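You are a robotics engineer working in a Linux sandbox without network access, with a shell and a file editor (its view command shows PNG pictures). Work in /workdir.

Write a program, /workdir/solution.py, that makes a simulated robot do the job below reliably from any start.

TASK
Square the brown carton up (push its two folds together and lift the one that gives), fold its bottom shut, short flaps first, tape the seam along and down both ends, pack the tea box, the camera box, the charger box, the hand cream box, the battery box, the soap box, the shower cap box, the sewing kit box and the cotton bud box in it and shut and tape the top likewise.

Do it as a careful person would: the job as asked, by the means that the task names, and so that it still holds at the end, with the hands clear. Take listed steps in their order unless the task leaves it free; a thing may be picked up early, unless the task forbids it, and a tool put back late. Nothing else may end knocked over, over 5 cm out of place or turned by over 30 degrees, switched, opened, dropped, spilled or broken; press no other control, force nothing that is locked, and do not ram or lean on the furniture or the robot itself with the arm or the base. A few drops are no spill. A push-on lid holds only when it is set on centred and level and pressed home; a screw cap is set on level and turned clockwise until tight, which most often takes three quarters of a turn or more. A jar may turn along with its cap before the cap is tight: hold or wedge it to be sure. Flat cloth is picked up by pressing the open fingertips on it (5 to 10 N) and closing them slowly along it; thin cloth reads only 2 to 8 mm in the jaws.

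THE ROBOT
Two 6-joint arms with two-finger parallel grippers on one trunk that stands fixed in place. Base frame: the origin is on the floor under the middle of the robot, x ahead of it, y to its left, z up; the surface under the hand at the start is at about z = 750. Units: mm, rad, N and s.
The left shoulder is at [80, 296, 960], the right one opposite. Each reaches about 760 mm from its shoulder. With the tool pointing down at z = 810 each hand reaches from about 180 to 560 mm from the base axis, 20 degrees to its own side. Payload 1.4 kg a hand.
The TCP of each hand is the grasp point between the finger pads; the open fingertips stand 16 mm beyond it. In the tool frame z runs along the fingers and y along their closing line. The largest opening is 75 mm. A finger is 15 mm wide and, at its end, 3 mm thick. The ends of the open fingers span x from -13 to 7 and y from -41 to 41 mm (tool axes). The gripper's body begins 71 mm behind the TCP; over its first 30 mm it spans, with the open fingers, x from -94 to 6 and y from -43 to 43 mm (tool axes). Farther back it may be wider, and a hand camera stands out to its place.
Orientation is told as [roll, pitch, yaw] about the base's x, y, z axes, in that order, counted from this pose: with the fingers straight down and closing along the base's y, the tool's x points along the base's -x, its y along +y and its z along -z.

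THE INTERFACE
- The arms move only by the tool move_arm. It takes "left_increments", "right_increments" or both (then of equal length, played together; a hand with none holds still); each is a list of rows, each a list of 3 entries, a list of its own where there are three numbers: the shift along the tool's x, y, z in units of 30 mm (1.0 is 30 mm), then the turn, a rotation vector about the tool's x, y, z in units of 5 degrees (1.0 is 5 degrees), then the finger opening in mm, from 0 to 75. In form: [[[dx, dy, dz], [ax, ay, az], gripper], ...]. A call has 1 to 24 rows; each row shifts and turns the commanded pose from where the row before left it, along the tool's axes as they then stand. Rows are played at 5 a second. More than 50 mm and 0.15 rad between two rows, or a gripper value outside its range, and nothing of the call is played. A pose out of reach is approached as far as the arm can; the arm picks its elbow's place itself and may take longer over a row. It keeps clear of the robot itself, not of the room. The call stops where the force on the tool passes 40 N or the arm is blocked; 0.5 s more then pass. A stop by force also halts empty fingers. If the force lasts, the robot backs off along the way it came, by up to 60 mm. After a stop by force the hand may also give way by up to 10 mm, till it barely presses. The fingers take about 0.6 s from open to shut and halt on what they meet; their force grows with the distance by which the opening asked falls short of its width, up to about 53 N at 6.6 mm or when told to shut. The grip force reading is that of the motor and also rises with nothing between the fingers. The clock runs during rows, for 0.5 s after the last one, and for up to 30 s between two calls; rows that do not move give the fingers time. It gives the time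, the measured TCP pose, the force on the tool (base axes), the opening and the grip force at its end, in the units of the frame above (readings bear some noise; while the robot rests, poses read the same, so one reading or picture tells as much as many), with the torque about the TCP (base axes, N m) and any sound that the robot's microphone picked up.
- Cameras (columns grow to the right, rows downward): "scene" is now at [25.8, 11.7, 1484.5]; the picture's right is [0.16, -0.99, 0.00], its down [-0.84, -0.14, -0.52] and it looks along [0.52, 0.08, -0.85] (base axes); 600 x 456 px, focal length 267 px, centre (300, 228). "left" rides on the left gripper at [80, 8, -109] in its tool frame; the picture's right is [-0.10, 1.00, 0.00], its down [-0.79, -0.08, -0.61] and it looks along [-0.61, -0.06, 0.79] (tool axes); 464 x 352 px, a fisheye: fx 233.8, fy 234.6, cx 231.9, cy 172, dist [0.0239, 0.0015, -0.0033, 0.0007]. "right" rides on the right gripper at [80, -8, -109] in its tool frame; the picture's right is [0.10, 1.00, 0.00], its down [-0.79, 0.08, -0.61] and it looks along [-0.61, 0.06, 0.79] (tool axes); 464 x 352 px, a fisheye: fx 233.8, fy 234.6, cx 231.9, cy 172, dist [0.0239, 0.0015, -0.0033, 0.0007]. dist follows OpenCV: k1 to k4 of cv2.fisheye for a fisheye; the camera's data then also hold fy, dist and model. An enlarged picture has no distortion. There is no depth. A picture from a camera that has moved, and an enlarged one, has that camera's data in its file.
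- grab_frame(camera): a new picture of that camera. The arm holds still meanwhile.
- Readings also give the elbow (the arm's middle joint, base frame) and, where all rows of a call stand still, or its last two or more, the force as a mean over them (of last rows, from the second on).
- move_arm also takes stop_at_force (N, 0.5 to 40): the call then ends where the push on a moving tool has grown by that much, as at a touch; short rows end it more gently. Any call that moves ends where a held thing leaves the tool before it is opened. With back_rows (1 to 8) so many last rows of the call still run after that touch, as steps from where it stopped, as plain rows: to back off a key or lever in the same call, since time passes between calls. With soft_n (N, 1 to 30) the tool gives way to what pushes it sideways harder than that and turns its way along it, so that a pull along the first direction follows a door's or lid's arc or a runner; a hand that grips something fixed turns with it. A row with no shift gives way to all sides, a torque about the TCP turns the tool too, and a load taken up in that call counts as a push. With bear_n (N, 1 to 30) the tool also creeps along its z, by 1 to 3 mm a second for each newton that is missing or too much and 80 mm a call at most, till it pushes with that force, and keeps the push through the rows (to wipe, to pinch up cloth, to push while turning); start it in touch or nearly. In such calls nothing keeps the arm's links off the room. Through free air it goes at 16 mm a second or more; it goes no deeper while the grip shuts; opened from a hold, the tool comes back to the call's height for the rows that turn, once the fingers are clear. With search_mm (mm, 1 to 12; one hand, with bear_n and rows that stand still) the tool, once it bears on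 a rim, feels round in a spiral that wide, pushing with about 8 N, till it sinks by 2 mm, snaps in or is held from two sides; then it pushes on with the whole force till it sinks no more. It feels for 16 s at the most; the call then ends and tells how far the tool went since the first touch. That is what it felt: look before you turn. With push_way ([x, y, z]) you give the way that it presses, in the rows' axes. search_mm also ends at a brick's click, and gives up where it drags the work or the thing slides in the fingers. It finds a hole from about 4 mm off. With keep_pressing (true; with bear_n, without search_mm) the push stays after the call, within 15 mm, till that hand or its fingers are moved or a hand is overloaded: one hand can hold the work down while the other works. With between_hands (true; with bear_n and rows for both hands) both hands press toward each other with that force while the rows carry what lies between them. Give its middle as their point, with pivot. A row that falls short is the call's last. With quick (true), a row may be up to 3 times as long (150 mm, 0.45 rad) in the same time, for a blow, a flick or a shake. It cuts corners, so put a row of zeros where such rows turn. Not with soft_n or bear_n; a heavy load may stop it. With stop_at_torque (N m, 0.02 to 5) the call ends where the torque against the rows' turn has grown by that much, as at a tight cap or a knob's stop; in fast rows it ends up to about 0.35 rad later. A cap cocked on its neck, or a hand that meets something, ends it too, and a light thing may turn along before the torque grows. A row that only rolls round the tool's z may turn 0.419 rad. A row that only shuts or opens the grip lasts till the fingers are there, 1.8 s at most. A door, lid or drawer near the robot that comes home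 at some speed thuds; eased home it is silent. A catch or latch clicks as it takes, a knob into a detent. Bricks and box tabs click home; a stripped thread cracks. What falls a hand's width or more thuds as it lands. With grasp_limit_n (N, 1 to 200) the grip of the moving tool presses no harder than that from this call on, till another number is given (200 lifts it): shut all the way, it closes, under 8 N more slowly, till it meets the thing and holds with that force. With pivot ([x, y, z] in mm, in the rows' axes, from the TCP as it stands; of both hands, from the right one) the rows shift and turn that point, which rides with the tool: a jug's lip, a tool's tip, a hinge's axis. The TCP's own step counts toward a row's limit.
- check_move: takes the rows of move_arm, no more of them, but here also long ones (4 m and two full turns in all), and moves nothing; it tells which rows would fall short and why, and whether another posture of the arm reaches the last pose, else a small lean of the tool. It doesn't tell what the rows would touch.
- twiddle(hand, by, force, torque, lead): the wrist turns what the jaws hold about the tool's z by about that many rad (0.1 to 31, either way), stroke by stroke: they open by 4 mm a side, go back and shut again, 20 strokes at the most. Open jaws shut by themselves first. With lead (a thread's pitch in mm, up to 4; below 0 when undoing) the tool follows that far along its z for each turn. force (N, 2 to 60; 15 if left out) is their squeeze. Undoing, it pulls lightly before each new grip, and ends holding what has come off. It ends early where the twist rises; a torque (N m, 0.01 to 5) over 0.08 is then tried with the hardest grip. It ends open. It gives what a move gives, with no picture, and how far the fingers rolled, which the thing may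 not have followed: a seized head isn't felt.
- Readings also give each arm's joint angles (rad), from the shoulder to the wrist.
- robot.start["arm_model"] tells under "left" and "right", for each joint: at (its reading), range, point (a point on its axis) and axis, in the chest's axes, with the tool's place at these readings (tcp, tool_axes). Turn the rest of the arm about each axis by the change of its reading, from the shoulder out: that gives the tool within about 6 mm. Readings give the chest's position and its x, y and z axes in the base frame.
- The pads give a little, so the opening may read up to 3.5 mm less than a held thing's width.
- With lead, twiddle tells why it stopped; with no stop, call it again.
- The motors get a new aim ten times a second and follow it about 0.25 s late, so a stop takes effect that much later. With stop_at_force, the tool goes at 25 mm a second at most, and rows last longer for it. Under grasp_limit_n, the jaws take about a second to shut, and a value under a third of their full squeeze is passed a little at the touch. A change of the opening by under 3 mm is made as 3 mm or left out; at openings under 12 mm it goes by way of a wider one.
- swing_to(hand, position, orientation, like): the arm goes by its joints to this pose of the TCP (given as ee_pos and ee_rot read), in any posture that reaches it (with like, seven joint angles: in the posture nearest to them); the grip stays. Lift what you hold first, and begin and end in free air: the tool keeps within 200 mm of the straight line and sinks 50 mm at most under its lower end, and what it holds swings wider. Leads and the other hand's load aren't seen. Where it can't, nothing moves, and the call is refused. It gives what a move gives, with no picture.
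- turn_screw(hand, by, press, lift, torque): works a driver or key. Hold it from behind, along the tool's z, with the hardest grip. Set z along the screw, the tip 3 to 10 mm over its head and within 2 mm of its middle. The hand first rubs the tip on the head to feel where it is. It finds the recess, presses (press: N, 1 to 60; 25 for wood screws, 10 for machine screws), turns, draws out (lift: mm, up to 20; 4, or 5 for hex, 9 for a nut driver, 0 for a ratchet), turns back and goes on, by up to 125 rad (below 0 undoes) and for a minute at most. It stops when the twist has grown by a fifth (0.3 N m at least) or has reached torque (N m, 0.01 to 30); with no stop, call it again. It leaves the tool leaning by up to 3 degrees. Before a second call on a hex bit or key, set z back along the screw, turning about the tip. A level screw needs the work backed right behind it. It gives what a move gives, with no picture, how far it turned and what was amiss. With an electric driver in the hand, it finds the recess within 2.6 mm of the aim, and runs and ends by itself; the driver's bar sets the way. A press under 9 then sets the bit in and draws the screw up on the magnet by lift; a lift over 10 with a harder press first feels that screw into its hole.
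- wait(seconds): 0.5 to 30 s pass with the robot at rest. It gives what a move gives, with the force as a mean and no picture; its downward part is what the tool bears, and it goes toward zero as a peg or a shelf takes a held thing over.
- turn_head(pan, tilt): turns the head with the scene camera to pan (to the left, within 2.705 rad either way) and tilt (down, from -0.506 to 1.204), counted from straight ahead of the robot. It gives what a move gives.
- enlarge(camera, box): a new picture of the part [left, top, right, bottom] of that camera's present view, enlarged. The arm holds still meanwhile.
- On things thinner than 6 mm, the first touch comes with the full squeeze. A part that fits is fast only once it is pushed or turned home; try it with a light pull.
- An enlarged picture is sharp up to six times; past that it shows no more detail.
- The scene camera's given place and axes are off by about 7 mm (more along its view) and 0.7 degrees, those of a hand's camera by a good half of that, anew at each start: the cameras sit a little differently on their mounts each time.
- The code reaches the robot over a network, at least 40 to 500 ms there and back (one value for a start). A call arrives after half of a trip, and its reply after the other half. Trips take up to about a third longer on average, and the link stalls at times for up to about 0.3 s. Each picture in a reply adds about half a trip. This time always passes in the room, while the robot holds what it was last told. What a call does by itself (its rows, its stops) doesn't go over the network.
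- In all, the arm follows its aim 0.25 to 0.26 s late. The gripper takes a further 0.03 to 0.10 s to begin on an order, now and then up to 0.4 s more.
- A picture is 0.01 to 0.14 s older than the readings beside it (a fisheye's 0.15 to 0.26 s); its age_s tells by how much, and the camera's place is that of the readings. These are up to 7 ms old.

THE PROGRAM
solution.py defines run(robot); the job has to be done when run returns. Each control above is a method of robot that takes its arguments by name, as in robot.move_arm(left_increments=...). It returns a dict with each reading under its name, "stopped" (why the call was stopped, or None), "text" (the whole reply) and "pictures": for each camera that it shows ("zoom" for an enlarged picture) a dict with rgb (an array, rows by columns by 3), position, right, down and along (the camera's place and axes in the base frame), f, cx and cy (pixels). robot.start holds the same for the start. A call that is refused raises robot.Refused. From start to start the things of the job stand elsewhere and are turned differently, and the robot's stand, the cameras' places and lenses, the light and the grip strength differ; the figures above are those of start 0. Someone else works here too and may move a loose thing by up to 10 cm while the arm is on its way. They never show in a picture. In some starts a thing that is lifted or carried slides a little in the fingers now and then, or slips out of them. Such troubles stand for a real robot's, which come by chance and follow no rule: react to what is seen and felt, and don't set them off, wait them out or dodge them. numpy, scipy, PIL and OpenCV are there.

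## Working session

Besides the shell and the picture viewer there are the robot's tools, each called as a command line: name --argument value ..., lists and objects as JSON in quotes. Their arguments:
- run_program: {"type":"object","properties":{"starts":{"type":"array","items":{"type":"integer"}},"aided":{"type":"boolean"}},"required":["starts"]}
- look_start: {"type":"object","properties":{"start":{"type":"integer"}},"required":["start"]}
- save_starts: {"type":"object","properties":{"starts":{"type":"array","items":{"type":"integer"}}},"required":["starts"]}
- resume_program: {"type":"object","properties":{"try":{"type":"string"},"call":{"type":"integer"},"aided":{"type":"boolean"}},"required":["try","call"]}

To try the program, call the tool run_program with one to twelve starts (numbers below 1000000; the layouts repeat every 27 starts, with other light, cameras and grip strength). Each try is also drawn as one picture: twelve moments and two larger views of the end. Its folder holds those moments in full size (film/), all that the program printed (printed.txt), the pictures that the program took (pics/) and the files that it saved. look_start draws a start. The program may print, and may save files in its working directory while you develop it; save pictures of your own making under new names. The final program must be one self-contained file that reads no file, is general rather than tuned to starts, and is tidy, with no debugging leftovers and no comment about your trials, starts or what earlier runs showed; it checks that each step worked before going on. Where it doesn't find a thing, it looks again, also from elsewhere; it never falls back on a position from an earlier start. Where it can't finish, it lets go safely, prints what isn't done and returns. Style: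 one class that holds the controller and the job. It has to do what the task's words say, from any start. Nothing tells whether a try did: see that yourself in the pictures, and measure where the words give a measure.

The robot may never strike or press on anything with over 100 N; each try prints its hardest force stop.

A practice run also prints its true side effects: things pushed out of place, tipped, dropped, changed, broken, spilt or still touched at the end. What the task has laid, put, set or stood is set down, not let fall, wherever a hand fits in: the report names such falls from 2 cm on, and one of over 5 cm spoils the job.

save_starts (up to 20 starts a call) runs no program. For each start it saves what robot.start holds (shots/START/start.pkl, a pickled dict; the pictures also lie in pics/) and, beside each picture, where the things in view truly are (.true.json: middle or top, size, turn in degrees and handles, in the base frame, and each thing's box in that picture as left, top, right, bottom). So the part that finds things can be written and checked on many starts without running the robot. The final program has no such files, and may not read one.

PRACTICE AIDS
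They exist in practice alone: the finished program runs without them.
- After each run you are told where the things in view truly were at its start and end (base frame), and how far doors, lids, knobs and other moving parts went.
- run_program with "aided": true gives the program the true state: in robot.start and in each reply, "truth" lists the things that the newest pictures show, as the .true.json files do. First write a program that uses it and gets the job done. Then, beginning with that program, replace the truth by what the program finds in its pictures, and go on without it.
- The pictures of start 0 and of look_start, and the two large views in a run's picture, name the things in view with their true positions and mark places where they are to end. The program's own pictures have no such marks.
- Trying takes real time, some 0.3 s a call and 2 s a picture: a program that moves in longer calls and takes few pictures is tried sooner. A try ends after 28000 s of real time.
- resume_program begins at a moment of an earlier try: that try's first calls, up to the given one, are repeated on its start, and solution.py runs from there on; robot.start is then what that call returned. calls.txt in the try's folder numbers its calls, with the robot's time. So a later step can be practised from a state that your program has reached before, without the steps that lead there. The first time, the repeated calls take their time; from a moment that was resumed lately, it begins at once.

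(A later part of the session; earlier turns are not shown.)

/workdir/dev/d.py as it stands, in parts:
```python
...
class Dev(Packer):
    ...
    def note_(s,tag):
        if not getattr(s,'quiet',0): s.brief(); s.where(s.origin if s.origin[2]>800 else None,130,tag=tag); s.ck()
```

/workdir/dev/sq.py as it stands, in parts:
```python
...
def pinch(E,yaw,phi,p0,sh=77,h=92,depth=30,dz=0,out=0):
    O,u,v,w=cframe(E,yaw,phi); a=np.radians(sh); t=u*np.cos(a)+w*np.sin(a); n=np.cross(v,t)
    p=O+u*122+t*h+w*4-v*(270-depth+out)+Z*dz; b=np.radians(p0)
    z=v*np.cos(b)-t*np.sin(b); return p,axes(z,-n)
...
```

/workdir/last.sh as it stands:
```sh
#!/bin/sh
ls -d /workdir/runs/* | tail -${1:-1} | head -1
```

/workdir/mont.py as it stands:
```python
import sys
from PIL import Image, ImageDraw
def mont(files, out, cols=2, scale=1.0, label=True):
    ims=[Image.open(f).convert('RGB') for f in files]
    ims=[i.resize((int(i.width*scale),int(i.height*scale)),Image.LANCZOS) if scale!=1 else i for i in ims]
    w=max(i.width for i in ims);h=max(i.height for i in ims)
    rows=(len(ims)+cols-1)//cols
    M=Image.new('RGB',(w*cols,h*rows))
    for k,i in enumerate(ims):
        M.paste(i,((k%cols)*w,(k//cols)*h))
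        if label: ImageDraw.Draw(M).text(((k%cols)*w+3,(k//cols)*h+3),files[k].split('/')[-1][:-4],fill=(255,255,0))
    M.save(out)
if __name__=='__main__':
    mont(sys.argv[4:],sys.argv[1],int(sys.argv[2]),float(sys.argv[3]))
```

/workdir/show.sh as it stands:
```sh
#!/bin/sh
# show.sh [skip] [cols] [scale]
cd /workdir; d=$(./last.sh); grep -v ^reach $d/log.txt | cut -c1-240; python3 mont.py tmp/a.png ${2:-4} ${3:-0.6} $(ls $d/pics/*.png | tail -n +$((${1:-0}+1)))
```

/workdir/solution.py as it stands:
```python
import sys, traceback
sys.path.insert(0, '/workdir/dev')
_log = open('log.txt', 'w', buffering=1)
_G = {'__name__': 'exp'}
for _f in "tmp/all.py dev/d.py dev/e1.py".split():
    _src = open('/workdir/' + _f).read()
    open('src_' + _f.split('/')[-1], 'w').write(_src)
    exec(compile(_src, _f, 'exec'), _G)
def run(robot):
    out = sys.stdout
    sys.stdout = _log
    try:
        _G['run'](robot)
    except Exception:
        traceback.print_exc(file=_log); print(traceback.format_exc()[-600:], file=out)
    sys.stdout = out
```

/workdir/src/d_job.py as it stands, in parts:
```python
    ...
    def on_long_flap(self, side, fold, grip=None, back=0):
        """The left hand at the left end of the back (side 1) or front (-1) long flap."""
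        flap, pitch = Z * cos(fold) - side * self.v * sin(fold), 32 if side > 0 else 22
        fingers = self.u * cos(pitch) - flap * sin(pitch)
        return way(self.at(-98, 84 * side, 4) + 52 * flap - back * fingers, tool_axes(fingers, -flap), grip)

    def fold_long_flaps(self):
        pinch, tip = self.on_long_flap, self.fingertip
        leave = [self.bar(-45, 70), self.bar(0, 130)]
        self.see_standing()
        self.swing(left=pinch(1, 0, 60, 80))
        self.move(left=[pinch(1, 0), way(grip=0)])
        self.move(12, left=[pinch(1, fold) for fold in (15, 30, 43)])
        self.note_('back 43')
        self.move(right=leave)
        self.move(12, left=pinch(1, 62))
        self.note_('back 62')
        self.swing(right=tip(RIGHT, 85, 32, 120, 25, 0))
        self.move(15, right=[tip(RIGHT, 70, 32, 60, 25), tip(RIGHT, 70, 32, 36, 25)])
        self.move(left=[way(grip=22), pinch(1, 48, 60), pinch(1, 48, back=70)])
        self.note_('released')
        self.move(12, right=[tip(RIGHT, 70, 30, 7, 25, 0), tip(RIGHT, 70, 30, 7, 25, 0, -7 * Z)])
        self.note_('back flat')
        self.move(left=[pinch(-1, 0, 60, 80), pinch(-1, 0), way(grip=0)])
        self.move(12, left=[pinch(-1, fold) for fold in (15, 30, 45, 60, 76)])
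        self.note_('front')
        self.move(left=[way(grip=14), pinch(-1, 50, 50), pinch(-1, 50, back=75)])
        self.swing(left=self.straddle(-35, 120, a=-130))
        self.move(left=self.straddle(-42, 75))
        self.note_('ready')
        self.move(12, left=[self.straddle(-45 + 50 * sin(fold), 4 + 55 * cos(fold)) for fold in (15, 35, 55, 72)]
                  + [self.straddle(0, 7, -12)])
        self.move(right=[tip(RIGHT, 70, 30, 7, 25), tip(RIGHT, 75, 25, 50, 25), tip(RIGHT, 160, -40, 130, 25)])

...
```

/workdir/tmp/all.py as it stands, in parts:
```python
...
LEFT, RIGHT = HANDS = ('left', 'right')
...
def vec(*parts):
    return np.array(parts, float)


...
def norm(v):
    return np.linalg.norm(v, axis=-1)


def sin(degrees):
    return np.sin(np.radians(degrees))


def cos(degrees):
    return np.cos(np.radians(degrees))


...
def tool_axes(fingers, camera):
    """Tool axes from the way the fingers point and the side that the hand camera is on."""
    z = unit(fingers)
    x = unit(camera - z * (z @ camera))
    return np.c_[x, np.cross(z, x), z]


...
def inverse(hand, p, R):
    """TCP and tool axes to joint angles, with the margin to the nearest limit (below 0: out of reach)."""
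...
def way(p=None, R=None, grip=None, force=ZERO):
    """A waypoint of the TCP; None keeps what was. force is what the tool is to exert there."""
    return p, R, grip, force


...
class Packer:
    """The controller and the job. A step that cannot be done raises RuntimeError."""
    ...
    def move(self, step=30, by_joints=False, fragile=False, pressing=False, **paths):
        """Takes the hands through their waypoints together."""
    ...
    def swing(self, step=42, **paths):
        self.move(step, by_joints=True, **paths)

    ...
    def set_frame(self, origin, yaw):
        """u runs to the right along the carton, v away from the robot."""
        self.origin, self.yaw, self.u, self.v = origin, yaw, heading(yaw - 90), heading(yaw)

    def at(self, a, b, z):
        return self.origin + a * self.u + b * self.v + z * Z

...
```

View /workdir/tmp/a.png

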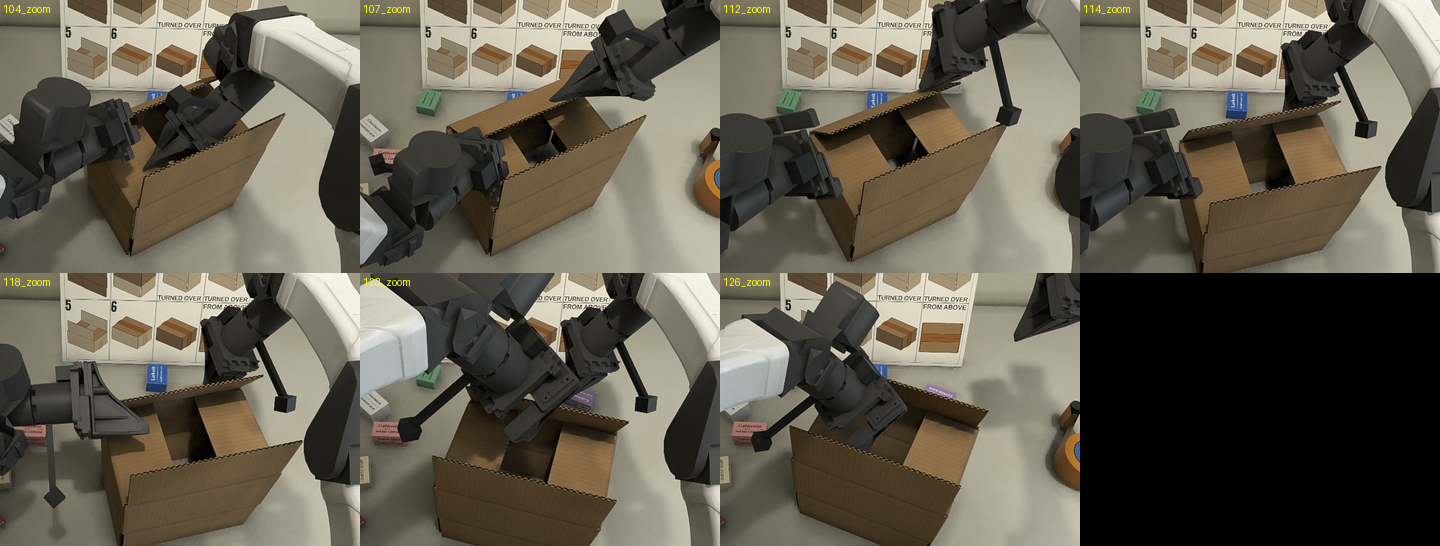

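```bash
cd /workdir; python3 - <<'E'
import re
s=open('src/d_job.py').read()
a=s.index("        self.move(12, left=pinch(1, 62))"); b=s.index("        self.move(left=[pinch(-1, 0, 60, 80)")
s=s[:a]+'''        self.move(12, left=[pinch(1, 60), pinch(1, 76)])
        self.note_('back 76')
        self.swing(right=tip(RIGHT, 85, 22, 120, 25, 0))
        self.move(15, right=[tip(RIGHT, 70, 22, 60, 25), tip(RIGHT, 70, 22, 22, 25)])
        self.note_('R on')
        self.move(left=pinch(1, 64, 38), right=tip(RIGHT, 70, 22, 22, 25, 0, -1.5 * Z))
        self.note_('open')
        self.move(left=pinch(1, 64, back=70))
        self.note_('released')
        self.move(12, right=[tip(RIGHT, 70, 22, 7, 25, 0, -2 * Z), tip(RIGHT, 70, 22, 7, 25, 0, -7 * Z)])
        self.note_('back flat')
'''+s[b:]
s=s.replace("self.move(right=[tip(RIGHT, 70, 30, 7, 25), tip","self.move(right=[tip(RIGHT, 70, 22, 7, 25), tip")
open('src/d_job.py','w').write(s)
E
python3 dry.py
```

```text
  lean bar 493 right [-18.   0.  -0.]
  lean fingertip 502 right [ -0. -12.   0.]
  lean fingertip 520 right [  6. -12.   0.]
dry ok
```

resume_program --try "runs/069_start1" --call 71 --aided true

```text
start 1: the program ran to its end; ended at 166 s after 27 calls; force stops 0; side effects: post carton back is still touched; post carton left bottom is still touched; post carton back bottom is still touched; picture: runs/072_start1/film.png
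truly, at the start (base frame, mm): brown carton middle [470.0, -60.0, 752.0], turned -90.0 degrees; tea box middle [409.0, 318.0, 773.0], turned -147.0 degrees; brown carton inside top [425.0, -60.0, 838.0], turned -90.0 degrees; camera box middle [517.0, 304.0, 772.0], turned 94.0 degrees; charger box middle [616.0, 211.0, 767.0], turned -134.0 degrees; hand cream box middle [540.0, 130.0, 768.0], turned -87.0 degrees; battery box middle [711.0, -104.0, 764.0], turned -3.0 degrees; soap box middle [449.0, 214.0, 762.0], turned 11.0 degrees; shower cap box middle [713.0, 95.0, 762.0], turned -14.0 degrees; sewing kit box middle [340.0, 221.0, 760.0], turned 140.0 degrees; cotton bud box middle [660.0, -239.0, 761.0], turned 65.0 degrees; blue tape gun middle [488.0, -461.0, 779.0], turned 2.0 degrees; brown carton back bottom flap middle [376.0, -230.0, 762.0], turned to 0.0 degrees (shut 90.0, open 0.0); brown carton left bottom flap middle [380.0, -25.0, 759.0], turned to 0.0 degrees (shut 90.0, open 0.0); brown carton left wall middle [470.0, -25.0, 759.0], turned to 2.0 degrees (shut 90.0, open 0.0); brown carton front bottom flap middle [376.0, -60.0, 752.0], turned to 0.0 degrees (shut 90.0, open 0.0)
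truly, at the end (base frame, mm): brown carton middle [334.0, -175.0, 886.0], turned -71.0 degrees; tea box middle [409.0, 318.0, 773.0], turned -147.0 degrees; brown carton inside top [416.0, -147.0, 931.0], turned -71.0 degrees; camera box middle [517.0, 304.0, 772.0], turned 94.0 degrees; charger box middle [616.0, 211.0, 767.0], turned -134.0 degrees; hand cream box middle [542.0, 161.0, 768.0], turned -91.0 degrees; battery box middle [711.0, -104.0, 764.0], turned -3.0 degrees; soap box middle [449.0, 214.0, 762.0], turned 11.0 degrees; shower cap box middle [713.0, 95.0, 762.0], turned -14.0 degrees; sewing kit box middle [340.0, 221.0, 760.0], turned 140.0 degrees; cotton bud box middle [660.0, -239.0, 761.0], turned 65.0 degrees; brown carton left bottom flap middle [391.0, -70.0, 933.0], turned to 89.8 degrees (shut 90.0, open 0.0); brown carton left wall middle [376.0, -29.0, 886.0], turned to 91.5 degrees (shut 90.0, open 0.0); brown carton back bottom flap middle [474.0, -122.0, 973.0], turned to 34.4 degrees (shut 90.0, open 0.0); brown carton back wall middle [497.0, -114.0, 886.0], turned to 88.5 degrees (shut 90.0, open 0.0); brown carton right bottom flap middle [441.0, -219.0, 938.0], turned to 83.6 degrees (shut 90.0, open 0.0)
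truly, parts that move: brown carton back bottom flap turns from 90 (shut) to 0 (open) degrees: 0 at the start, -1.5 to 71.5 on the way, 34.4 at the end; brown carton left bottom flap turns from 90 (shut) to 0 (open) degrees: 0 at the start, 0 to 89.8 on the way, 89.8 at the end; brown carton left wall turns from 90 (shut) to 0 (open) degrees: 2 at the start, 2 to 92.1 on the way, 91.5 at the end; brown carton front bottom flap turns from 90 (shut) to 0 (open) degrees: 0 at the start, -5.1 to 0 on the way, -1.3 at the end; brown carton right bottom flap turns from 90 (shut) to 0 (open) degrees: 87.3 at the start, 83.4 to 89.1 on the way, 83.6 at the end; brown carton back wall turns from 90 (shut) to 0 (open) degrees: 92.3 at the start, 87.8 to 92.3 on the way, 88.5 at the end; brown carton right wall turns from 90 (shut) to 0 (open) degrees: 92.1 at the start, 91.4 to 92.1 on the way, 91.4 at the end; brown carton back top flap turns from 90 (shut) to 0 (open) degrees: 0.7 at the start, 0.7 to 0.7 on the way, 0.7 at the end
```

```bash
cd /workdir; ./show.sh 3 4 0.6
```

```text
   carton mid=[ 478.6 -107.9  886.1] yaw=29 phi=90 roll=0 shear=88 n=8 {'lb': 84, 'rb': 87} []
l tip=[-87.  56.  34.] err=[-3.  1. -1.] op=2.8 r tip=[-77. -39.  14.] err=[-12.  -0.  22.] op=0.0 
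  back 43 carton mid=[ 475.9 -107.5  887.1] yaw=30 phi=89 roll=0 shear=89 n=8 {'Bb': 43, 'lb': 86, 'rb': 88} []
--ck 76  t 130.3
l tip=[-76.  39.  39.] err=[ 7. -3. 25.] op=2.8 r tip=[-13. -34. 129.] err=[ 0.  3. -1.] op=0.0 
  back 76 carton mid=[ 486.9 -116.9  915.4] yaw=29 phi=78 roll=7 shear=88 n=7 {'Bb': 64, 'fb': -5, 'lb': 87, 'rb': 89} []
--ck 79  t 134.4
l tip=[-78.  39.  19.] err=[ 6. -4.  5.] op=2.8 r tip=[66. 33. 44.] err=[-4. 11. 22.] op=0.0 
  R on carton mid=[ 479.1 -120.6  896.5] yaw=29 phi=85 roll=2 shear=92 n=8 {'Bb': 72, 'lb': 89, 'rb': 88} []
--ck 82  t 139.9
l tip=[-82.  46.  24.] err=[1. 1. 2.] op=37.8 r tip=[70. 23. 19.] err=[-0.  1. -3.] op=0.0 
  open carton mid=[ 429.2 -136.3  886.1] yaw=19 phi=90 roll=-0 shear=92 n=8 {'Bb': 38, 'lb': 88, 'rb': 84} []
--ck 84  t 141.7
l tip=[-142.   12.   40.] err=[1. 0. 1.] op=37.8 r tip=[69. 23. 19.] err=[-1.  1. -3.] op=0.0 
  released carton mid=[ 429.1 -136.3  886.1] yaw=19 phi=90 roll=-0 shear=92 n=8 {'Bb': 37, 'lb': 88, 'rb': 84} []
--ck 86  t 143.1
l tip=[-142.   12.   40.] err=[1. 0. 1.] op=37.8 r tip=[73. 21.  1.] err=[ 3. -1. -6.] op=0.0 
  back flat carton mid=[ 420.2 -139.7  886.1] yaw=17 phi=90 roll=-0 shear=92 n=8 {'Bb': 36, 'lb': 88, 'rb': 84} []
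--ck 88  t 144.6
l tip=[-82. -40.  14.] err=[-0. -0. -1.] op=0.0 r tip=[76. 19. -4.] err=[  6.  -3. -11.] op=0.0 
  front carton mid=[ 416.7 -144.6  886.1] yaw=19 phi=90 roll=0 shear=92 n=8 {'Bb': 34, 'lb': 88, 'rb': 83} []
--ck 91  t 153.2
l tip=[-75. -42.  75.] err=[-0.  0. -0.] op=75.0 r tip=[76. 19. -4.] err=[  6.  -3. -11.] op=0.0 
  ready carton mid=[ 417.4 -144.2  886.1] yaw=19 phi=90 roll=-0 shear=91 n=8 {'Bb': 34, 'lb': 88, 'rb': 83} []
--ck 95  t 160.2
l tip=[-85.   0.  -1.] err=[-10.   0.  -8.] op=75.0 r tip=[159. -40. 129.] err=[-1.  0. -1.] op=0.0 
  shut carton mid=[ 414.9 -144.6  886.1] yaw=19 phi=90 roll=0 shear=91 n=7 {'Bb': 34, 'lb': 90, 'rb': 84} []
--ck 98  t 166.0
```

View /workdir/tmp/a.png

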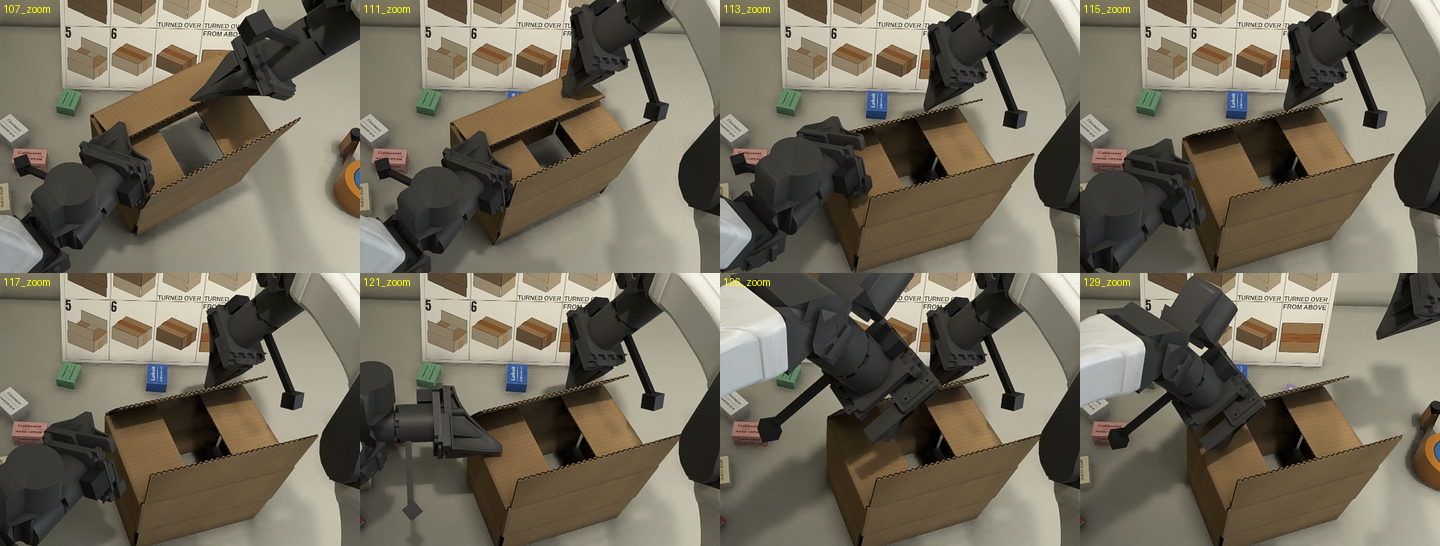

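```bash
cd /workdir
cat > dev/geo.py <<'E'
"""offline clearance of a hand from the standing carton (carton frame a,b,z; z=0 at the short flaps' hinge)"""
import numpy as np
def _box(x,y,z,d=6):
    g=np.stack(np.meshgrid(*[np.linspace(a,b,max(2,int(abs(b-a)/d)+1)) for a,b in(x,y,z)],indexing='ij'),-1)
    m=np.zeros(g.shape[:3],bool); m[[0,-1]]=m[:,[0,-1]]=m[:,:,[0,-1]]=True
    return g[m]
def hand_points(op):
    f=[]
    for z in np.arange(17,-54,-3.5):
        x0=np.interp(z,[-53,-51,-38,-20,17],[-97,-97,-65,-42,-5])
        for x in np.linspace(x0,6,8):
            for y in(op/2,op/2+3+(17-z)*(.33 if x>-30 else .15)): f+=[(x,y,z),(x,-y,z)]
    f=np.array(f)
    return dict(tip=f[f[:,2]>=0],finger=f[f[:,2]<0],body=_box((-97,6),(-43,43),(-85,-53)),motor=_box((-72,-15),(-30,30),(-140,-85)),
                cam=np.r_[_box((70,106),(-24,24),(-136,-100)),_box((0,80),(-6,6),(-128,-116))],wrist=_box((-125,45),(-45,45),(-215,-145),10))
def panels(l=0,r=0,f=0,b=0,depth=183):
    s,c=lambda d:np.sin(np.radians(d)),lambda d:np.cos(np.radians(d)); A=np.array
    P={}
    for n,e,t in(('l',-1,l),('r',1,r)):
        P[n+'flap']=(A([120*e,-79,0]),A([0,158,0]),86*A([-e*s(t),0,c(t)])); P[n+'wall']=(A([120*e,-86,0]),A([0,172,0]),A([0,0,-depth]))
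    for n,e,t in(('f',-1,f),('b',1,b)):
        P[n+'flap']=(A([-118,84*e,4]),A([236,0,0]),84*A([0,-e*s(t),c(t)])); P[n+'wall']=(A([-120,84*e,4]),A([240,0,0]),A([0,0,-depth-4]))
    return P
def dist(pts,pan):
    o,e1,e2=pan; d=pts-o
    q=np.clip(d@e1/(e1@e1),0,1)[:,None]*e1+np.clip(d@e2/(e2@e2),0,1)[:,None]*e2
    return np.linalg.norm(d-q,axis=1).min()-2
def clear(s,w,op,below=20,skip=(),**k):
    p,R=w[:2]; A=np.c_[s.u,s.v,[0,0,1]]; out=[]
    for n,pan in panels(**k).items():
        best=min(((dist((p+pts@R.T-s.origin)@A,pan),part) for part,pts in hand_points(op).items() if (n,part) not in skip and (n,'*') not in skip),default=(99,''))
        if best[0]<below: out.append(f'{n}/{best[1]}:{best[0]:.0f}')
    return ' '.join(out)
E
cat > tmp/g1.py <<'E'
import sys; sys.path.insert(0,'/workdir/dev')
exec(open('/workdir/tmp/all.py').read())
from geo import *
np.set_printoptions(precision=0,suppress=True,linewidth=200)
s=Packer.__new__(Packer); s.set_frame(vec(465,-108,932.6),29)
def pinch(side,fold,pitch,a0,r):
    flap=Z*cos(fold)-side*s.v*sin(fold); fingers=s.u*cos(pitch)-flap*sin(pitch)
    return way(s.at(a0,84*side,4)+r*flap,tool_axes(fingers,-flap))
for side in(1,-1):
  for pitch,a0,r in((32,-98,52),(20,-102,52),(10,-102,58),(0,-102,60),(-10,-102,62)):
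    print('side',side,'pitch',pitch,a0,r)
    for fold in(0,45,62,78):
        w=pinch(side,fold,pitch,a0,r); q,m=inverse(LEFT,*w[:2]); n='bflap' if side>0 else 'fflap'
        print('   ',fold,round(m,2),np.degrees(q),'camx',(w[0]+w[1]@[88,0,-118])[[0,2]],clear(s,w,3,skip=[(n,'tip'),(n,'finger')],l=88,r=88,**{n[0]:fold}))
E
python3 tmp/g1.py
```

```text
side 1 pitch 32 -98 52
    0 1.02 [ 26.  20.  96.  12.  61. -21.] camx [420. 977.] bflap/body:17
    45 0.9 [ 42.  11. 123. -22.  95. -48.] camx [395. 965.] fflap/body:14 bflap/body:17
    62 0.76 [ 47.  16. 131. -43. 104. -62.] camx [389. 955.] lflap/finger:14 lwall/finger:14 fflap/body:-2 bflap/body:17
    78 0.4 [ 50.  26. 136. -65. 110. -77.] camx [386. 945.] lflap/body:-2 lwall/body:-2 fflap/body:-2 fwall/body:-2 bflap/body:17
side 1 pitch 20 -102 52
    0 0.92 [ 23.  16. 110. -11.  55. -15.] camx [421. 946.] 
    45 0.75 [ 38.  11. 132. -39.  81. -49.] camx [415. 943.] 
    62 0.58 [ 42.  16. 138. -55.  89. -64.] camx [413. 941.] lflap/finger:13 lwall/finger:13 fflap/body:3
    78 0.27 [ 44.  26. 141. -73.  93. -79.] camx [412. 939.] lflap/finger:-2 lwall/body:-1 fflap/body:2 fwall/body:-1
side 1 pitch 10 -102 58
    0 0.86 [ 22.  16. 119. -32.  52.  -8.] camx [425. 928.] 
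    45 0.64 [ 34.  13. 136. -52.  71. -48.] camx [430. 931.] 
    62 0.42 [ 38.  18. 141. -64.  76. -64.] camx [432. 933.] lflap/finger:14 lwall/finger:14 fflap/body:18
    78 0.19 [ 40.  27. 143. -77.  79. -79.] camx [432. 935.] lflap/finger:-1 lwall/finger:-1 fflap/finger:17 fwall/body:15
side 1 pitch 0 -102 60
    0 0.57 [ 21.  20. 125. -55.  50.  -0.] camx [432. 909.] 
    45 0.38 [ 31.  18. 138. -66.  60. -45.] camx [449. 917.] 
    62 0.25 [ 33.  23. 141. -74.  62. -62.] camx [453. 923.] lflap/finger:13 lwall/finger:13
    78 0.11 [ 35.  29. 143. -81.  64. -78.] camx [456. 931.] lflap/finger:-2 lwall/finger:-2
side 1 pitch -10 -102 62
    0 0.16 [ 20.  27. 128. -79.  50.   8.] camx [440. 891.] 
    45 0.09 [ 27.  26. 137. -83.  50. -39.] camx [468. 905.] 
    62 0.06 [ 29.  29. 140. -84.  50. -58.] camx [475. 915.] lflap/finger:11 lwall/finger:11
    78 0.05 [ 30.  32. 141. -85.  50. -76.] camx [479. 927.] lflap/finger:-2 lwall/finger:-1
side -1 pitch 32 -98 52
    0 1.04 [ 49.   4. 115.   3.  80.  -6.] camx [273. 977.] fflap/body:17
    45 0.68 [ 31.  18. 111.  -4.  41.  22.] camx [298. 965.] fflap/body:17 bflap/body:14
    62 0.49 [ 27.  26. 112. -18.  30.  40.] camx [304. 955.] lflap/finger:14 lwall/finger:14 fflap/body:17 bflap/body:-2
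    78 0.37 [ 25.  35. 115. -44.  23.  65.] camx [307. 945.] lflap/body:-2 lwall/body:-2 fflap/body:17 bflap/body:-2 bwall/body:-2
side -1 pitch 20 -102 52
    0 0.8 [ 48.   1. 129. -19.  78.  -5.] camx [274. 946.] 
    45 0.79 [ 31.  14. 126. -31.  47.  33.] camx [280. 943.] 
    62 0.66 [ 28.  23. 126. -44.  40.  52.] camx [281. 941.] lflap/finger:13 lwall/finger:13 bflap/body:3
    78 0.46 [ 26.  32. 126. -62.  35.  73.] camx [282. 939.] lflap/finger:-2 lwall/body:-1 bflap/body:2 bwall/body:-1
side -1 pitch 10 -102 58
    0 0.65 [ 47.   1. 138. -38.  76.  -2.] camx [278. 928.] 
    45 0.67 [ 32.  14. 134. -49.  54.  40.] camx [273. 931.] 
    62 0.5 [ 29.  22. 133. -59.  49.  58.] camx [272. 933.] lflap/finger:14 lwall/finger:14 bflap/body:18
    78 0.3 [ 27.  31. 133. -71.  46.  76.] camx [271. 935.] lflap/finger:-1 lwall/finger:-1 bflap/finger:17 bwall/body:15
side -1 pitch 0 -102 60
    0 0.49 [ 47.   6. 144. -60.  76.  -0.] camx [285. 909.] 
    45 0.36 [ 34.  17. 141. -67.  63.  45.] camx [268. 917.] 
    62 0.26 [ 31.  24. 139. -73.  60.  62.] camx [263. 923.] lflap/finger:13 lwall/finger:13
    78 0.16 [ 30.  31. 138. -79.  59.  78.] camx [261. 931.] lflap/finger:-2 lwall/finger:-2
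side -1 pitch -10 -102 62
    0 0.09 [ 47.  14. 148. -83.  76.   3.] camx [293. 891.] 
    45 0.07 [ 37.  22. 145. -84.  73.  48.] camx [265. 905.] 
    62 0.06 [ 34.  26. 144. -85.  72.  64.] camx [258. 915.] lflap/finger:11 lwall/finger:11
    78 0.04 [ 33.  31. 143. -86.  72.  79.] camx [255. 927.] lflap/finger:-2 lwall/finger:-1
```

```bash
cd /workdir; python3 - <<'E'
s=open('src/d_job.py').read()
s=s.replace("side * self.v * sin(fold), 32 if side > 0 else 22","side * self.v * sin(fold), 6")
s=s.replace("self.at(-98, 84 * side, 4) + 52 * flap","self.at(-102, 84 * side, 4) + 60 * flap")
s=s.replace("[pinch(1, 60), pinch(1, 76)]","[pinch(1, 60), pinch(1, 74)]")
open('src/d_job.py','w').write(s)
E
python3 dry.py
```

```text
  lean bar 493 right [-18.   0.  -0.]
  lean fingertip 502 right [ -0. -12.   0.]
  lean fingertip 520 right [  6. -12.   0.]
dry ok
```

resume_program --try "runs/069_start1" --call 71 --aided true

```text
start 1: the program ran to its end; ended at 166 s after 27 calls; force stops 0; side effects: post carton back is still touched; post carton left bottom is still touched; picture: runs/073_start1/film.png
truly, at the start (base frame, mm): brown carton middle [470.0, -60.0, 752.0], turned -90.0 degrees; tea box middle [409.0, 318.0, 773.0], turned -147.0 degrees; brown carton inside top [425.0, -60.0, 838.0], turned -90.0 degrees; camera box middle [517.0, 304.0, 772.0], turned 94.0 degrees; charger box middle [616.0, 211.0, 767.0], turned -134.0 degrees; hand cream box middle [540.0, 130.0, 768.0], turned -87.0 degrees; battery box middle [711.0, -104.0, 764.0], turned -3.0 degrees; soap box middle [449.0, 214.0, 762.0], turned 11.0 degrees; shower cap box middle [713.0, 95.0, 762.0], turned -14.0 degrees; sewing kit box middle [340.0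, 221.0, 760.0], turned 140.0 degrees; cotton bud box middle [660.0, -239.0, 761.0], turned 65.0 degrees; blue tape gun middle [488.0, -461.0, 779.0], turned 2.0 degrees; brown carton back bottom flap middle [376.0, -230.0, 762.0], turned to 0.0 degrees (shut 90.0, open 0.0); brown carton left bottom flap middle [380.0, -25.0, 759.0], turned to 0.0 degrees (shut 90.0, open 0.0); brown carton left wall middle [470.0, -25.0, 759.0], turned to 2.0 degrees (shut 90.0, open 0.0); brown carton front bottom flap middle [376.0, -60.0, 752.0], turned to 0.0 degrees (shut 90.0, open 0.0)
truly, at the end (base frame, mm): brown carton middle [330.0, -177.0, 887.0], turned -69.0 degrees; tea box middle [409.0, 318.0, 773.0], turned -147.0 degrees; brown carton inside top [411.0, -146.0, 932.0], turned -69.0 degrees; camera box middle [517.0, 304.0, 772.0], turned 94.0 degrees; charger box middle [616.0, 211.0, 767.0], turned -134.0 degrees; hand cream box middle [542.0, 161.0, 768.0], turned -91.0 degrees; battery box middle [711.0, -104.0, 764.0], turned -3.0 degrees; soap box middle [449.0, 214.0, 762.0], turned 11.0 degrees; shower cap box middle [713.0, 95.0, 762.0], turned -14.0 degrees; sewing kit box middle [340.0, 221.0, 760.0], turned 140.0 degrees; cotton bud box middle [660.0, -239.0, 761.0], turned 65.0 degrees; brown carton left bottom flap middle [382.0, -74.0, 920.0], turned to 107.4 degrees (shut 90.0, open 0.0); brown carton left wall middle [369.0, -35.0, 886.0], turned to 87.9 degrees (shut 90.0, open 0.0); brown carton back bottom flap middle [471.0, -130.0, 973.0], turned to 35.5 degrees (shut 90.0, open 0.0); brown carton back wall middle [494.0, -121.0, 887.0], turned to 92.1 degrees (shut 90.0, open 0.0); brown carton left top flap middle [369.0, -35.0, 797.0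], turned to 0.0 degrees (shut 90.0, open 0.0)
truly, parts that move: brown carton back bottom flap turns from 90 (shut) to 0 (open) degrees: 0 at the start, -1.5 to 72.7 on the way, 35.5 at the end; brown carton left bottom flap turns from 90 (shut) to 0 (open) degrees: 0 at the start, 0 to 107.4 on the way, 107.4 at the end; brown carton left wall turns from 90 (shut) to 0 (open) degrees: 2 at the start, 2 to 88.4 on the way, 87.9 at the end; brown carton front bottom flap turns from 90 (shut) to 0 (open) degrees: 0 at the start, -1.5 to 1 on the way, 1 at the end; brown carton right bottom flap turns from 90 (shut) to 0 (open) degrees: 87.3 at the start, 87.3 to 89.3 on the way, 88.5 at the end; brown carton back wall turns from 90 (shut) to 0 (open) degrees: 92.3 at the start, 91.6 to 92.3 on the way, 92.1 at the end; brown carton right wall turns from 90 (shut) to 0 (open) degrees: 87.7 at the start, 87.7 to 88.1 on the way, 87.9 at the end; brown carton back top flap turns from 90 (shut) to 0 (open) degrees: -0.5 at the start, -0.5 to 0.1 on the way, 0.1 at the end
```

```bash
cd /workdir; ./show.sh 3 4 0.6
```

```text
   carton mid=[ 478.6 -107.9  886.1] yaw=29 phi=90 roll=0 shear=88 n=8 {'lb': 84, 'rb': 87} []
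l tip=[-87.  46.  43.] err=[-2.  2. -4.] op=2.8 r tip=[-77. -38.  14.] err=[-12.   1.  22.] op=0.0 
  back 43 carton mid=[ 476.3 -109.   886.1] yaw=30 phi=90 roll=0 shear=88 n=8 {'Bb': 43, 'lb': 86, 'rb': 88} []
--ck 76  t 130.6
l tip=[-85.  25.  16.] err=[ 0. -3. -5.] op=2.8 r tip=[-13. -34. 130.] err=[ 0.  3. -0.] op=0.0 
  back 76 carton mid=[ 474.1 -111.   890.1] yaw=29 phi=89 roll=1 shear=88 n=8 {'Bb': 72, 'lb': 88, 'rb': 89} []
--ck 79  t 134.6
l tip=[-85.  25.  13.] err=[ 0. -3. -7.] op=2.8 r tip=[68. 28. 33.] err=[-2.  6. 11.] op=0.0 
  R on carton mid=[ 473.2 -110.8  887.9] yaw=29 phi=90 roll=0 shear=88 n=8 {'Bb': 73, 'lb': 88, 'rb': 89} []
--ck 82  t 140.3
l tip=[-83.  31.  30.] err=[ 2. -1.  0.] op=37.8 r tip=[70. 30. 33.] err=[-0.  8. 11.] op=0.0 
  open carton mid=[ 467.2 -114.6  886.1] yaw=29 phi=90 roll=-0 shear=88 n=8 {'Bb': 67, 'lb': 88, 'rb': 89} []
--ck 84  t 141.9
l tip=[-155.   24.   33.] err=[ 0. -1.  1.] op=37.8 r tip=[69. 30. 33.] err=[-1.  8. 11.] op=0.0 
  released carton mid=[ 467.2 -114.6  886.1] yaw=29 phi=90 roll=-0 shear=88 n=8 {'Bb': 67, 'lb': 88, 'rb': 89} []
--ck 86  t 143.3
l tip=[-155.   25.   34.] err=[ 0. -0.  2.] op=37.8 r tip=[71. 28.  9.] err=[1. 6. 2.] op=0.0 
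  back flat carton mid=[ 427.6 -138.3  886.1] yaw=20 phi=90 roll=0 shear=88 n=8 {'Bb': 39, 'lb': 84, 'rb': 89} []
--ck 88  t 144.9
l tip=[-84. -27.  18.] err=[ 1.  0. -0.] op=0.0 r tip=[ 75.  17. -10.] err=[  5.  -5. -17.] op=0.0 
  front carton mid=[ 412.7 -149.3  886.1] yaw=21 phi=90 roll=-0 shear=88 n=8 {'Bb': 36, 'lb': 83, 'rb': 88} []
--ck 91  t 153.4
l tip=[-74. -43.  73.] err=[ 1. -1. -2.] op=75.0 r tip=[ 76.  17. -10.] err=[  6.  -5. -17.] op=0.0 
  ready carton mid=[ 412.7 -149.3  886.1] yaw=21 phi=90 roll=-0 shear=88 n=8 {'Bb': 36, 'lb': 83, 'rb': 88} []
--ck 95  t 160.7
l tip=[-85.  -5. -11.] err=[-10.  -5. -18.] op=75.0 r tip=[161. -40. 132.] err=[ 1. -0.  2.] op=0.0 
  shut carton mid=[ 411.3 -149.3  887. ] yaw=21 phi=90 roll=0 shear=88 n=7 {'Bb': 36, 'lb': 107} []
--ck 98  t 166.1
```

View /workdir/tmp/a.png

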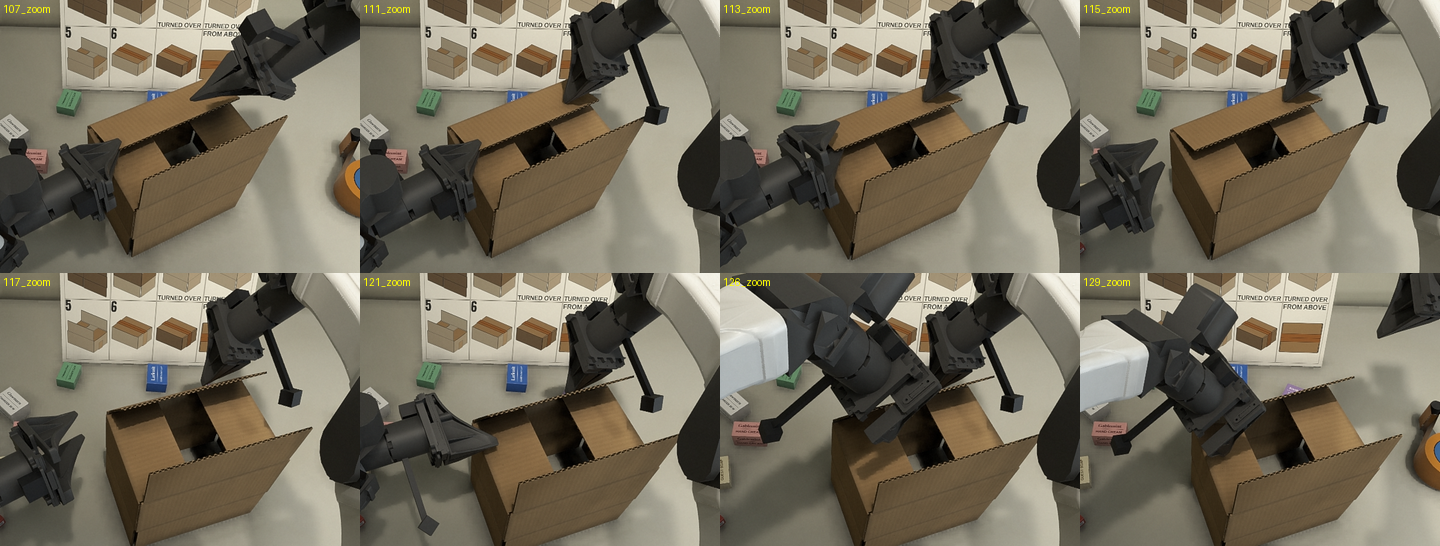

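```bash
cd /workdir; cat runs/047_start1/src_e1.py; grep -n "def Ro" -A8 runs/047_start1/src_*.py | cut -c1-220; cat runs/047_start1/log.txt | cut -c1-200 | head -20
```

```text
def run(robot):
    s=B(robot,(44,140)); k=K(s); k.set((423,-82,932),16); Ls,Rs,Lp,Ro=k.Ls,k.Rs,k.Lp,k.Ro
    PR=lambda b,z,F,o=0: press('right',Ro(65,b,z,30,o),F)
    s.joint(right=Ro(90,20,130,30)); s.fine(right=Ro(65,25,55,30)); k.look()
    s.go(step=10,left=Lp(78),right=PR(25,20,3)); s.go(left=[Lp(78,0,12),Lp(78,50,12)]); s.go(right=PR(25,6,10)); k.look(); s.ck()
    s.go(left=[Lp(40,70,45),Lp(0,60,45,sg=-1)]); s.fine(left=Lp(0,40,45,sg=-1)); s.fine(left=Lp(0,0,45,sg=-1)); s.go(left=Lp(0,sg=-1)); k.look(); s.ck()
    s.go(step=10,left=[Lp(be,sg=-1) for be in range(10,83,12)]); k.look(); s.ck()
    s.go(step=10,right=[PR(25,40,2),PR(0,40,2,50)]); k.look()
    s.go(step=10,right=PR(0,20,8,50)); s.go(left=[Lp(80,0,12,sg=-1),Lp(80,50,12,sg=-1)]); s.go(right=PR(0,6,15,50)); k.look(); s.ck()
    s.go(left=[Ls(-190,0,60,40,50)]); s.fine(left=Ls(-80,0,40,40,50)); s.go(step=10,left=press('left',Ls(-80,0,6,40,50),14)); k.look(); s.ck()
    s.go(right=[Ro(65,0,40,30,50),Ro(160,-40,120,30,50)]); k.look(); s.ck()
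runs/047_start1/src_sq.py:69:    def Ro(k,a,b,z,l=45,o=0): return k.T('right',k.P(a,b,z),-k.u*sn(l)-Z*cs(l),k.u,o)
runs/047_start1/src_sq.py-70-    def Rs(k,a,b,z,l=30): return k.T('right',k.P(a,b,z),-k.u*sn(l)-Z*cs(l),-k.u)
runs/047_start1/src_sq.py-71-    def Lb(k,be,dz=0,a=-80):
runs/047_start1/src_sq.py-72-        d=unit(k.u+k.v)*cs(25)-Z*sn(25); return k.T('left',k.P(a,84-88*sn(be),4+88*cs(be)+dz)+35*d,d,-Z)
runs/047_start1/src_sq.py-73-    def Rf(k,a,b,z,l=0): return k.T('right',k.P(a,b,z),k.v*sn(l)-Z*cs(l),-k.v)
runs/047_start1/src_sq.py-74-def Lp(k,be,out=0,o=0,r=62,p=20,sg=1):
runs/047_start1/src_sq.py-75-    t=Z*cs(be)-sg*k.v*sn(be); z=k.u*cs(p)-t*sn(p); return k.P(-108,84*sg,4)+r*t-out*z,zx(z,-t),o
runs/047_start1/src_sq.py-76-K.Lp=Lp
runs/047_start1/src_sq.py-77-def press(h,w,F): return loaded(h,w[:2],(-F*Z,V(0,0,17)))+(w[2],)
reach right [18.  0.  0.] 0.11
reach right [6. 0. 0.] 0.09
 l p=[422.1  29.6 955.9] err=[-0.5 -1.  -1.9] [-0.2  2.2 -0.3] F=[0.5, 0.3, 3.4] op=2.8
 r p=[ 464.8 -146.1 1002.5] err=[-0.7 -0.5  5.5] [ 0.6  0.  -0.2] F=[-5.1, -0.7, -2.3] op=0.0
    {'Bbf': 67.4, 'Bw': 92.3, 'fbf': -1.4, 'lbf': 87.5, 'lw': 87.7, 'rbf': 89.2} [[340.0, -106.0, 887.0], -74.0, 88]
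reach right [6. 0. 0.] 0.23
reach right [0. 0. 0.] 0.09
 l p=[387.7  65.2 947.8] err=[ 1.4 -3.3 -6.2] [0.6 1.4 0.2] F=[1.4, -2.7, -1.5] op=12.6
 r p=[ 463.8 -145.7  956. ] err=[ 2.  11.  32.4] [ 3.9 -3.4 -0.4] F=[-8.4, -1.8, 5.7] op=0.0
    {'Bbf': 90.3, 'Bw': 92.3, 'fbf': -1.4, 'lbf': 90.0, 'lw': 87.7, 'rbf': 90.0} [[340.0, -106.0, 886.0], -72.0, 90]
--ck 149  t 192.2
 l p=[311.8  -1.8 997.5] err=[ 3.3  0.9 -1.1] [ 0.4 -0.4  0.6] F=[0.4, -1.1, 0.0] op=2.5
 r p=[ 462.2 -145.8  955.9] err=[ 0.4 10.9 32.3] [ 3.9 -2.8 -0.4] F=[-4.6, 0.3, 6.7] op=0.0
    {'Bbf': 90.3, 'Bw': 92.3, 'fbf': -2.5, 'lbf': 90.0, 'rbf': 90.0} [[338.0, -107.0, 886.0], -72.0, 90]
--ck 156  t 199.8
 l p=[376.6  12.4 947.3] err=[11.7 -2.9  2.1] [ 0.7 -2.2  2.7] F=[3.5, -0.1, 2.1] op=2.8
 r p=[ 460.1 -146.8  956. ] err=[-1.7  9.9 32.4] [ 3.6 -2.4 -0.4] F=[-4.9, -0.6, 6.7] op=0.0
    {'Bbf': 90.3, 'fbf': 76.7, 'lbf': 90.0, 'lw': 87.7, 'rbf': 90.0} [[335.0, -109.0, 886.0], -72.0, 90]
--ck 158  t 203.3
reach right [6. 0. 0.] 0.14
```

View /workdir/runs/073_start1/pics/115_zoom.png

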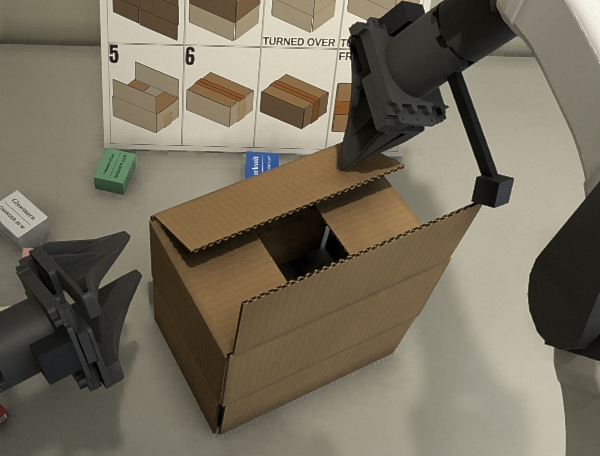

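```bash
cd /workdir; python3 - <<'E'
s=open('src/d_job.py').read()
a=s.index("        self.swing(right=tip(RIGHT, 85, 22"); b=s.index("        self.move(left=[pinch(-1, 0, 60, 80)")
s=s[:a]+'''        self.swing(right=tip(RIGHT, 85, 14, 120, 25, 0))
        self.move(15, right=[tip(RIGHT, 70, 14, 60, 25), tip(RIGHT, 70, 14, 26, 25)])
        self.move(15, left=pinch(1, 78), right=tip(RIGHT, 70, 14, 18, 25, 0, -3 * Z))
        self.note_('R on')
        self.move(left=[way(grip=12), pinch(1, 78, back=70)])
        self.note_('released')
        self.move(12, right=tip(RIGHT, 70, 14, 7, 25, 0, -8 * Z))
        self.note_('back flat')
'''+s[b:]
s=s.replace("self.move(right=[tip(RIGHT, 70, 22, 7, 25), tip","self.move(right=[tip(RIGHT, 70, 14, 7, 25), tip")
open('src/d_job.py','w').write(s)
E
python3 dry.py
```

```text
  lean bar 493 right [-18.   0.  -0.]
  lean fingertip 502 right [ -0. -12.   0.]
  tight fold_long_flaps 506 left 0.0 [384.6  53.8 946. ] [ 37.  18. 162. -88.  75. -78.]
  lean fingertip 519 right [  6. -12.   0.]
dry ok
```

resume_program --try "runs/069_start1" --call 71 --aided true

```text
start 1: the program ran to its end; ended at 167 s after 26 calls; force stops 0; side effects: post carton back bottom is still touched; post carton front bottom is still touched; picture: runs/074_start1/film.png
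truly, at the start (base frame, mm): brown carton middle [470.0, -60.0, 752.0], turned -90.0 degrees; tea box middle [409.0, 318.0, 773.0], turned -147.0 degrees; brown carton inside top [425.0, -60.0, 838.0], turned -90.0 degrees; camera box middle [517.0, 304.0, 772.0], turned 94.0 degrees; charger box middle [616.0, 211.0, 767.0], turned -134.0 degrees; hand cream box middle [540.0, 130.0, 768.0], turned -87.0 degrees; battery box middle [711.0, -104.0, 764.0], turned -3.0 degrees; soap box middle [449.0, 214.0, 762.0], turned 11.0 degrees; shower cap box middle [713.0, 95.0, 762.0], turned -14.0 degrees; sewing kit box middle [340.0, 221.0, 760.0], turned 140.0 degrees; cotton bud box middle [660.0, -239.0, 761.0], turned 65.0 degrees; blue tape gun middle [488.0, -461.0, 779.0], turned 2.0 degrees; brown carton back bottom flap middle [376.0, -230.0, 762.0], turned to 0.0 degrees (shut 90.0, open 0.0); brown carton left bottom flap middle [380.0, -25.0, 759.0], turned to 0.0 degrees (shut 90.0, open 0.0); brown carton left wall middle [470.0, -25.0, 759.0], turned to 2.0 degrees (shut 90.0, open 0.0); brown carton front bottom flap middle [376.0, -60.0, 752.0], turned to 0.0 degrees (shut 90.0, open 0.0)
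truly, at the end (base frame, mm): brown carton middle [399.0, -147.0, 886.0], turned -61.0 degrees; tea box middle [409.0, 318.0, 773.0], turned -147.0 degrees; brown carton inside top [475.0, -105.0, 931.0], turned -61.0 degrees; camera box middle [517.0, 304.0, 772.0], turned 94.0 degrees; charger box middle [616.0, 211.0, 767.0], turned -134.0 degrees; hand cream box middle [542.0, 161.0, 768.0], turned -91.0 degrees; battery box middle [711.0, -104.0, 764.0], turned -3.0 degrees; soap box middle [449.0, 214.0, 762.0], turned 11.0 degrees; shower cap box middle [713.0, 95.0, 762.0], turned -14.0 degrees; sewing kit box middle [340.0, 221.0, 760.0], turned 140.0 degrees; cotton bud box middle [660.0, -239.0, 761.0], turned 65.0 degrees; brown carton left bottom flap middle [437.0, -39.0, 934.0], turned to 89.3 degrees (shut 90.0, open 0.0); brown carton front bottom flap middle [435.0, -127.0, 952.0], turned to 69.3 degrees (shut 90.0, open 0.0); brown carton left wall middle [417.0, -1.0, 886.0], turned to 88.1 degrees (shut 90.0, open 0.0); brown carton back bottom flap middle [516.0, -88.0, 940.0], turned to 85.5 degrees (shut 90.0, open 0.0); brown carton back wall middle [554.0, -67.0, 886.0], turned to 91.9 degrees (shut 90.0, open 0.0)
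truly, parts that move: brown carton back bottom flap turns from 90 (shut) to 0 (open) degrees: 0 at the start, -1.5 to 90.3 on the way, 85.5 at the end; brown carton left bottom flap turns from 90 (shut) to 0 (open) degrees: 0 at the start, 0 to 90 on the way, 89.3 at the end; brown carton left wall turns from 90 (shut) to 0 (open) degrees: 2 at the start, 2 to 88.4 on the way, 88.1 at the end; brown carton front bottom flap turns from 90 (shut) to 0 (open) degrees: 0 at the start, -1.5 to 72.2 on the way, 69.3 at the end; brown carton right bottom flap turns from 90 (shut) to 0 (open) degrees: 87.3 at the start, 87.3 to 90 on the way, 89.6 at the end; brown carton back wall turns from 90 (shut) to 0 (open) degrees: 92.3 at the start, 91.6 to 92.3 on the way, 91.9 at the end; brown carton right wall turns from 90 (shut) to 0 (open) degrees: 87.7 at the start, 87.7 to 88.1 on the way, 88.1 at the end
```

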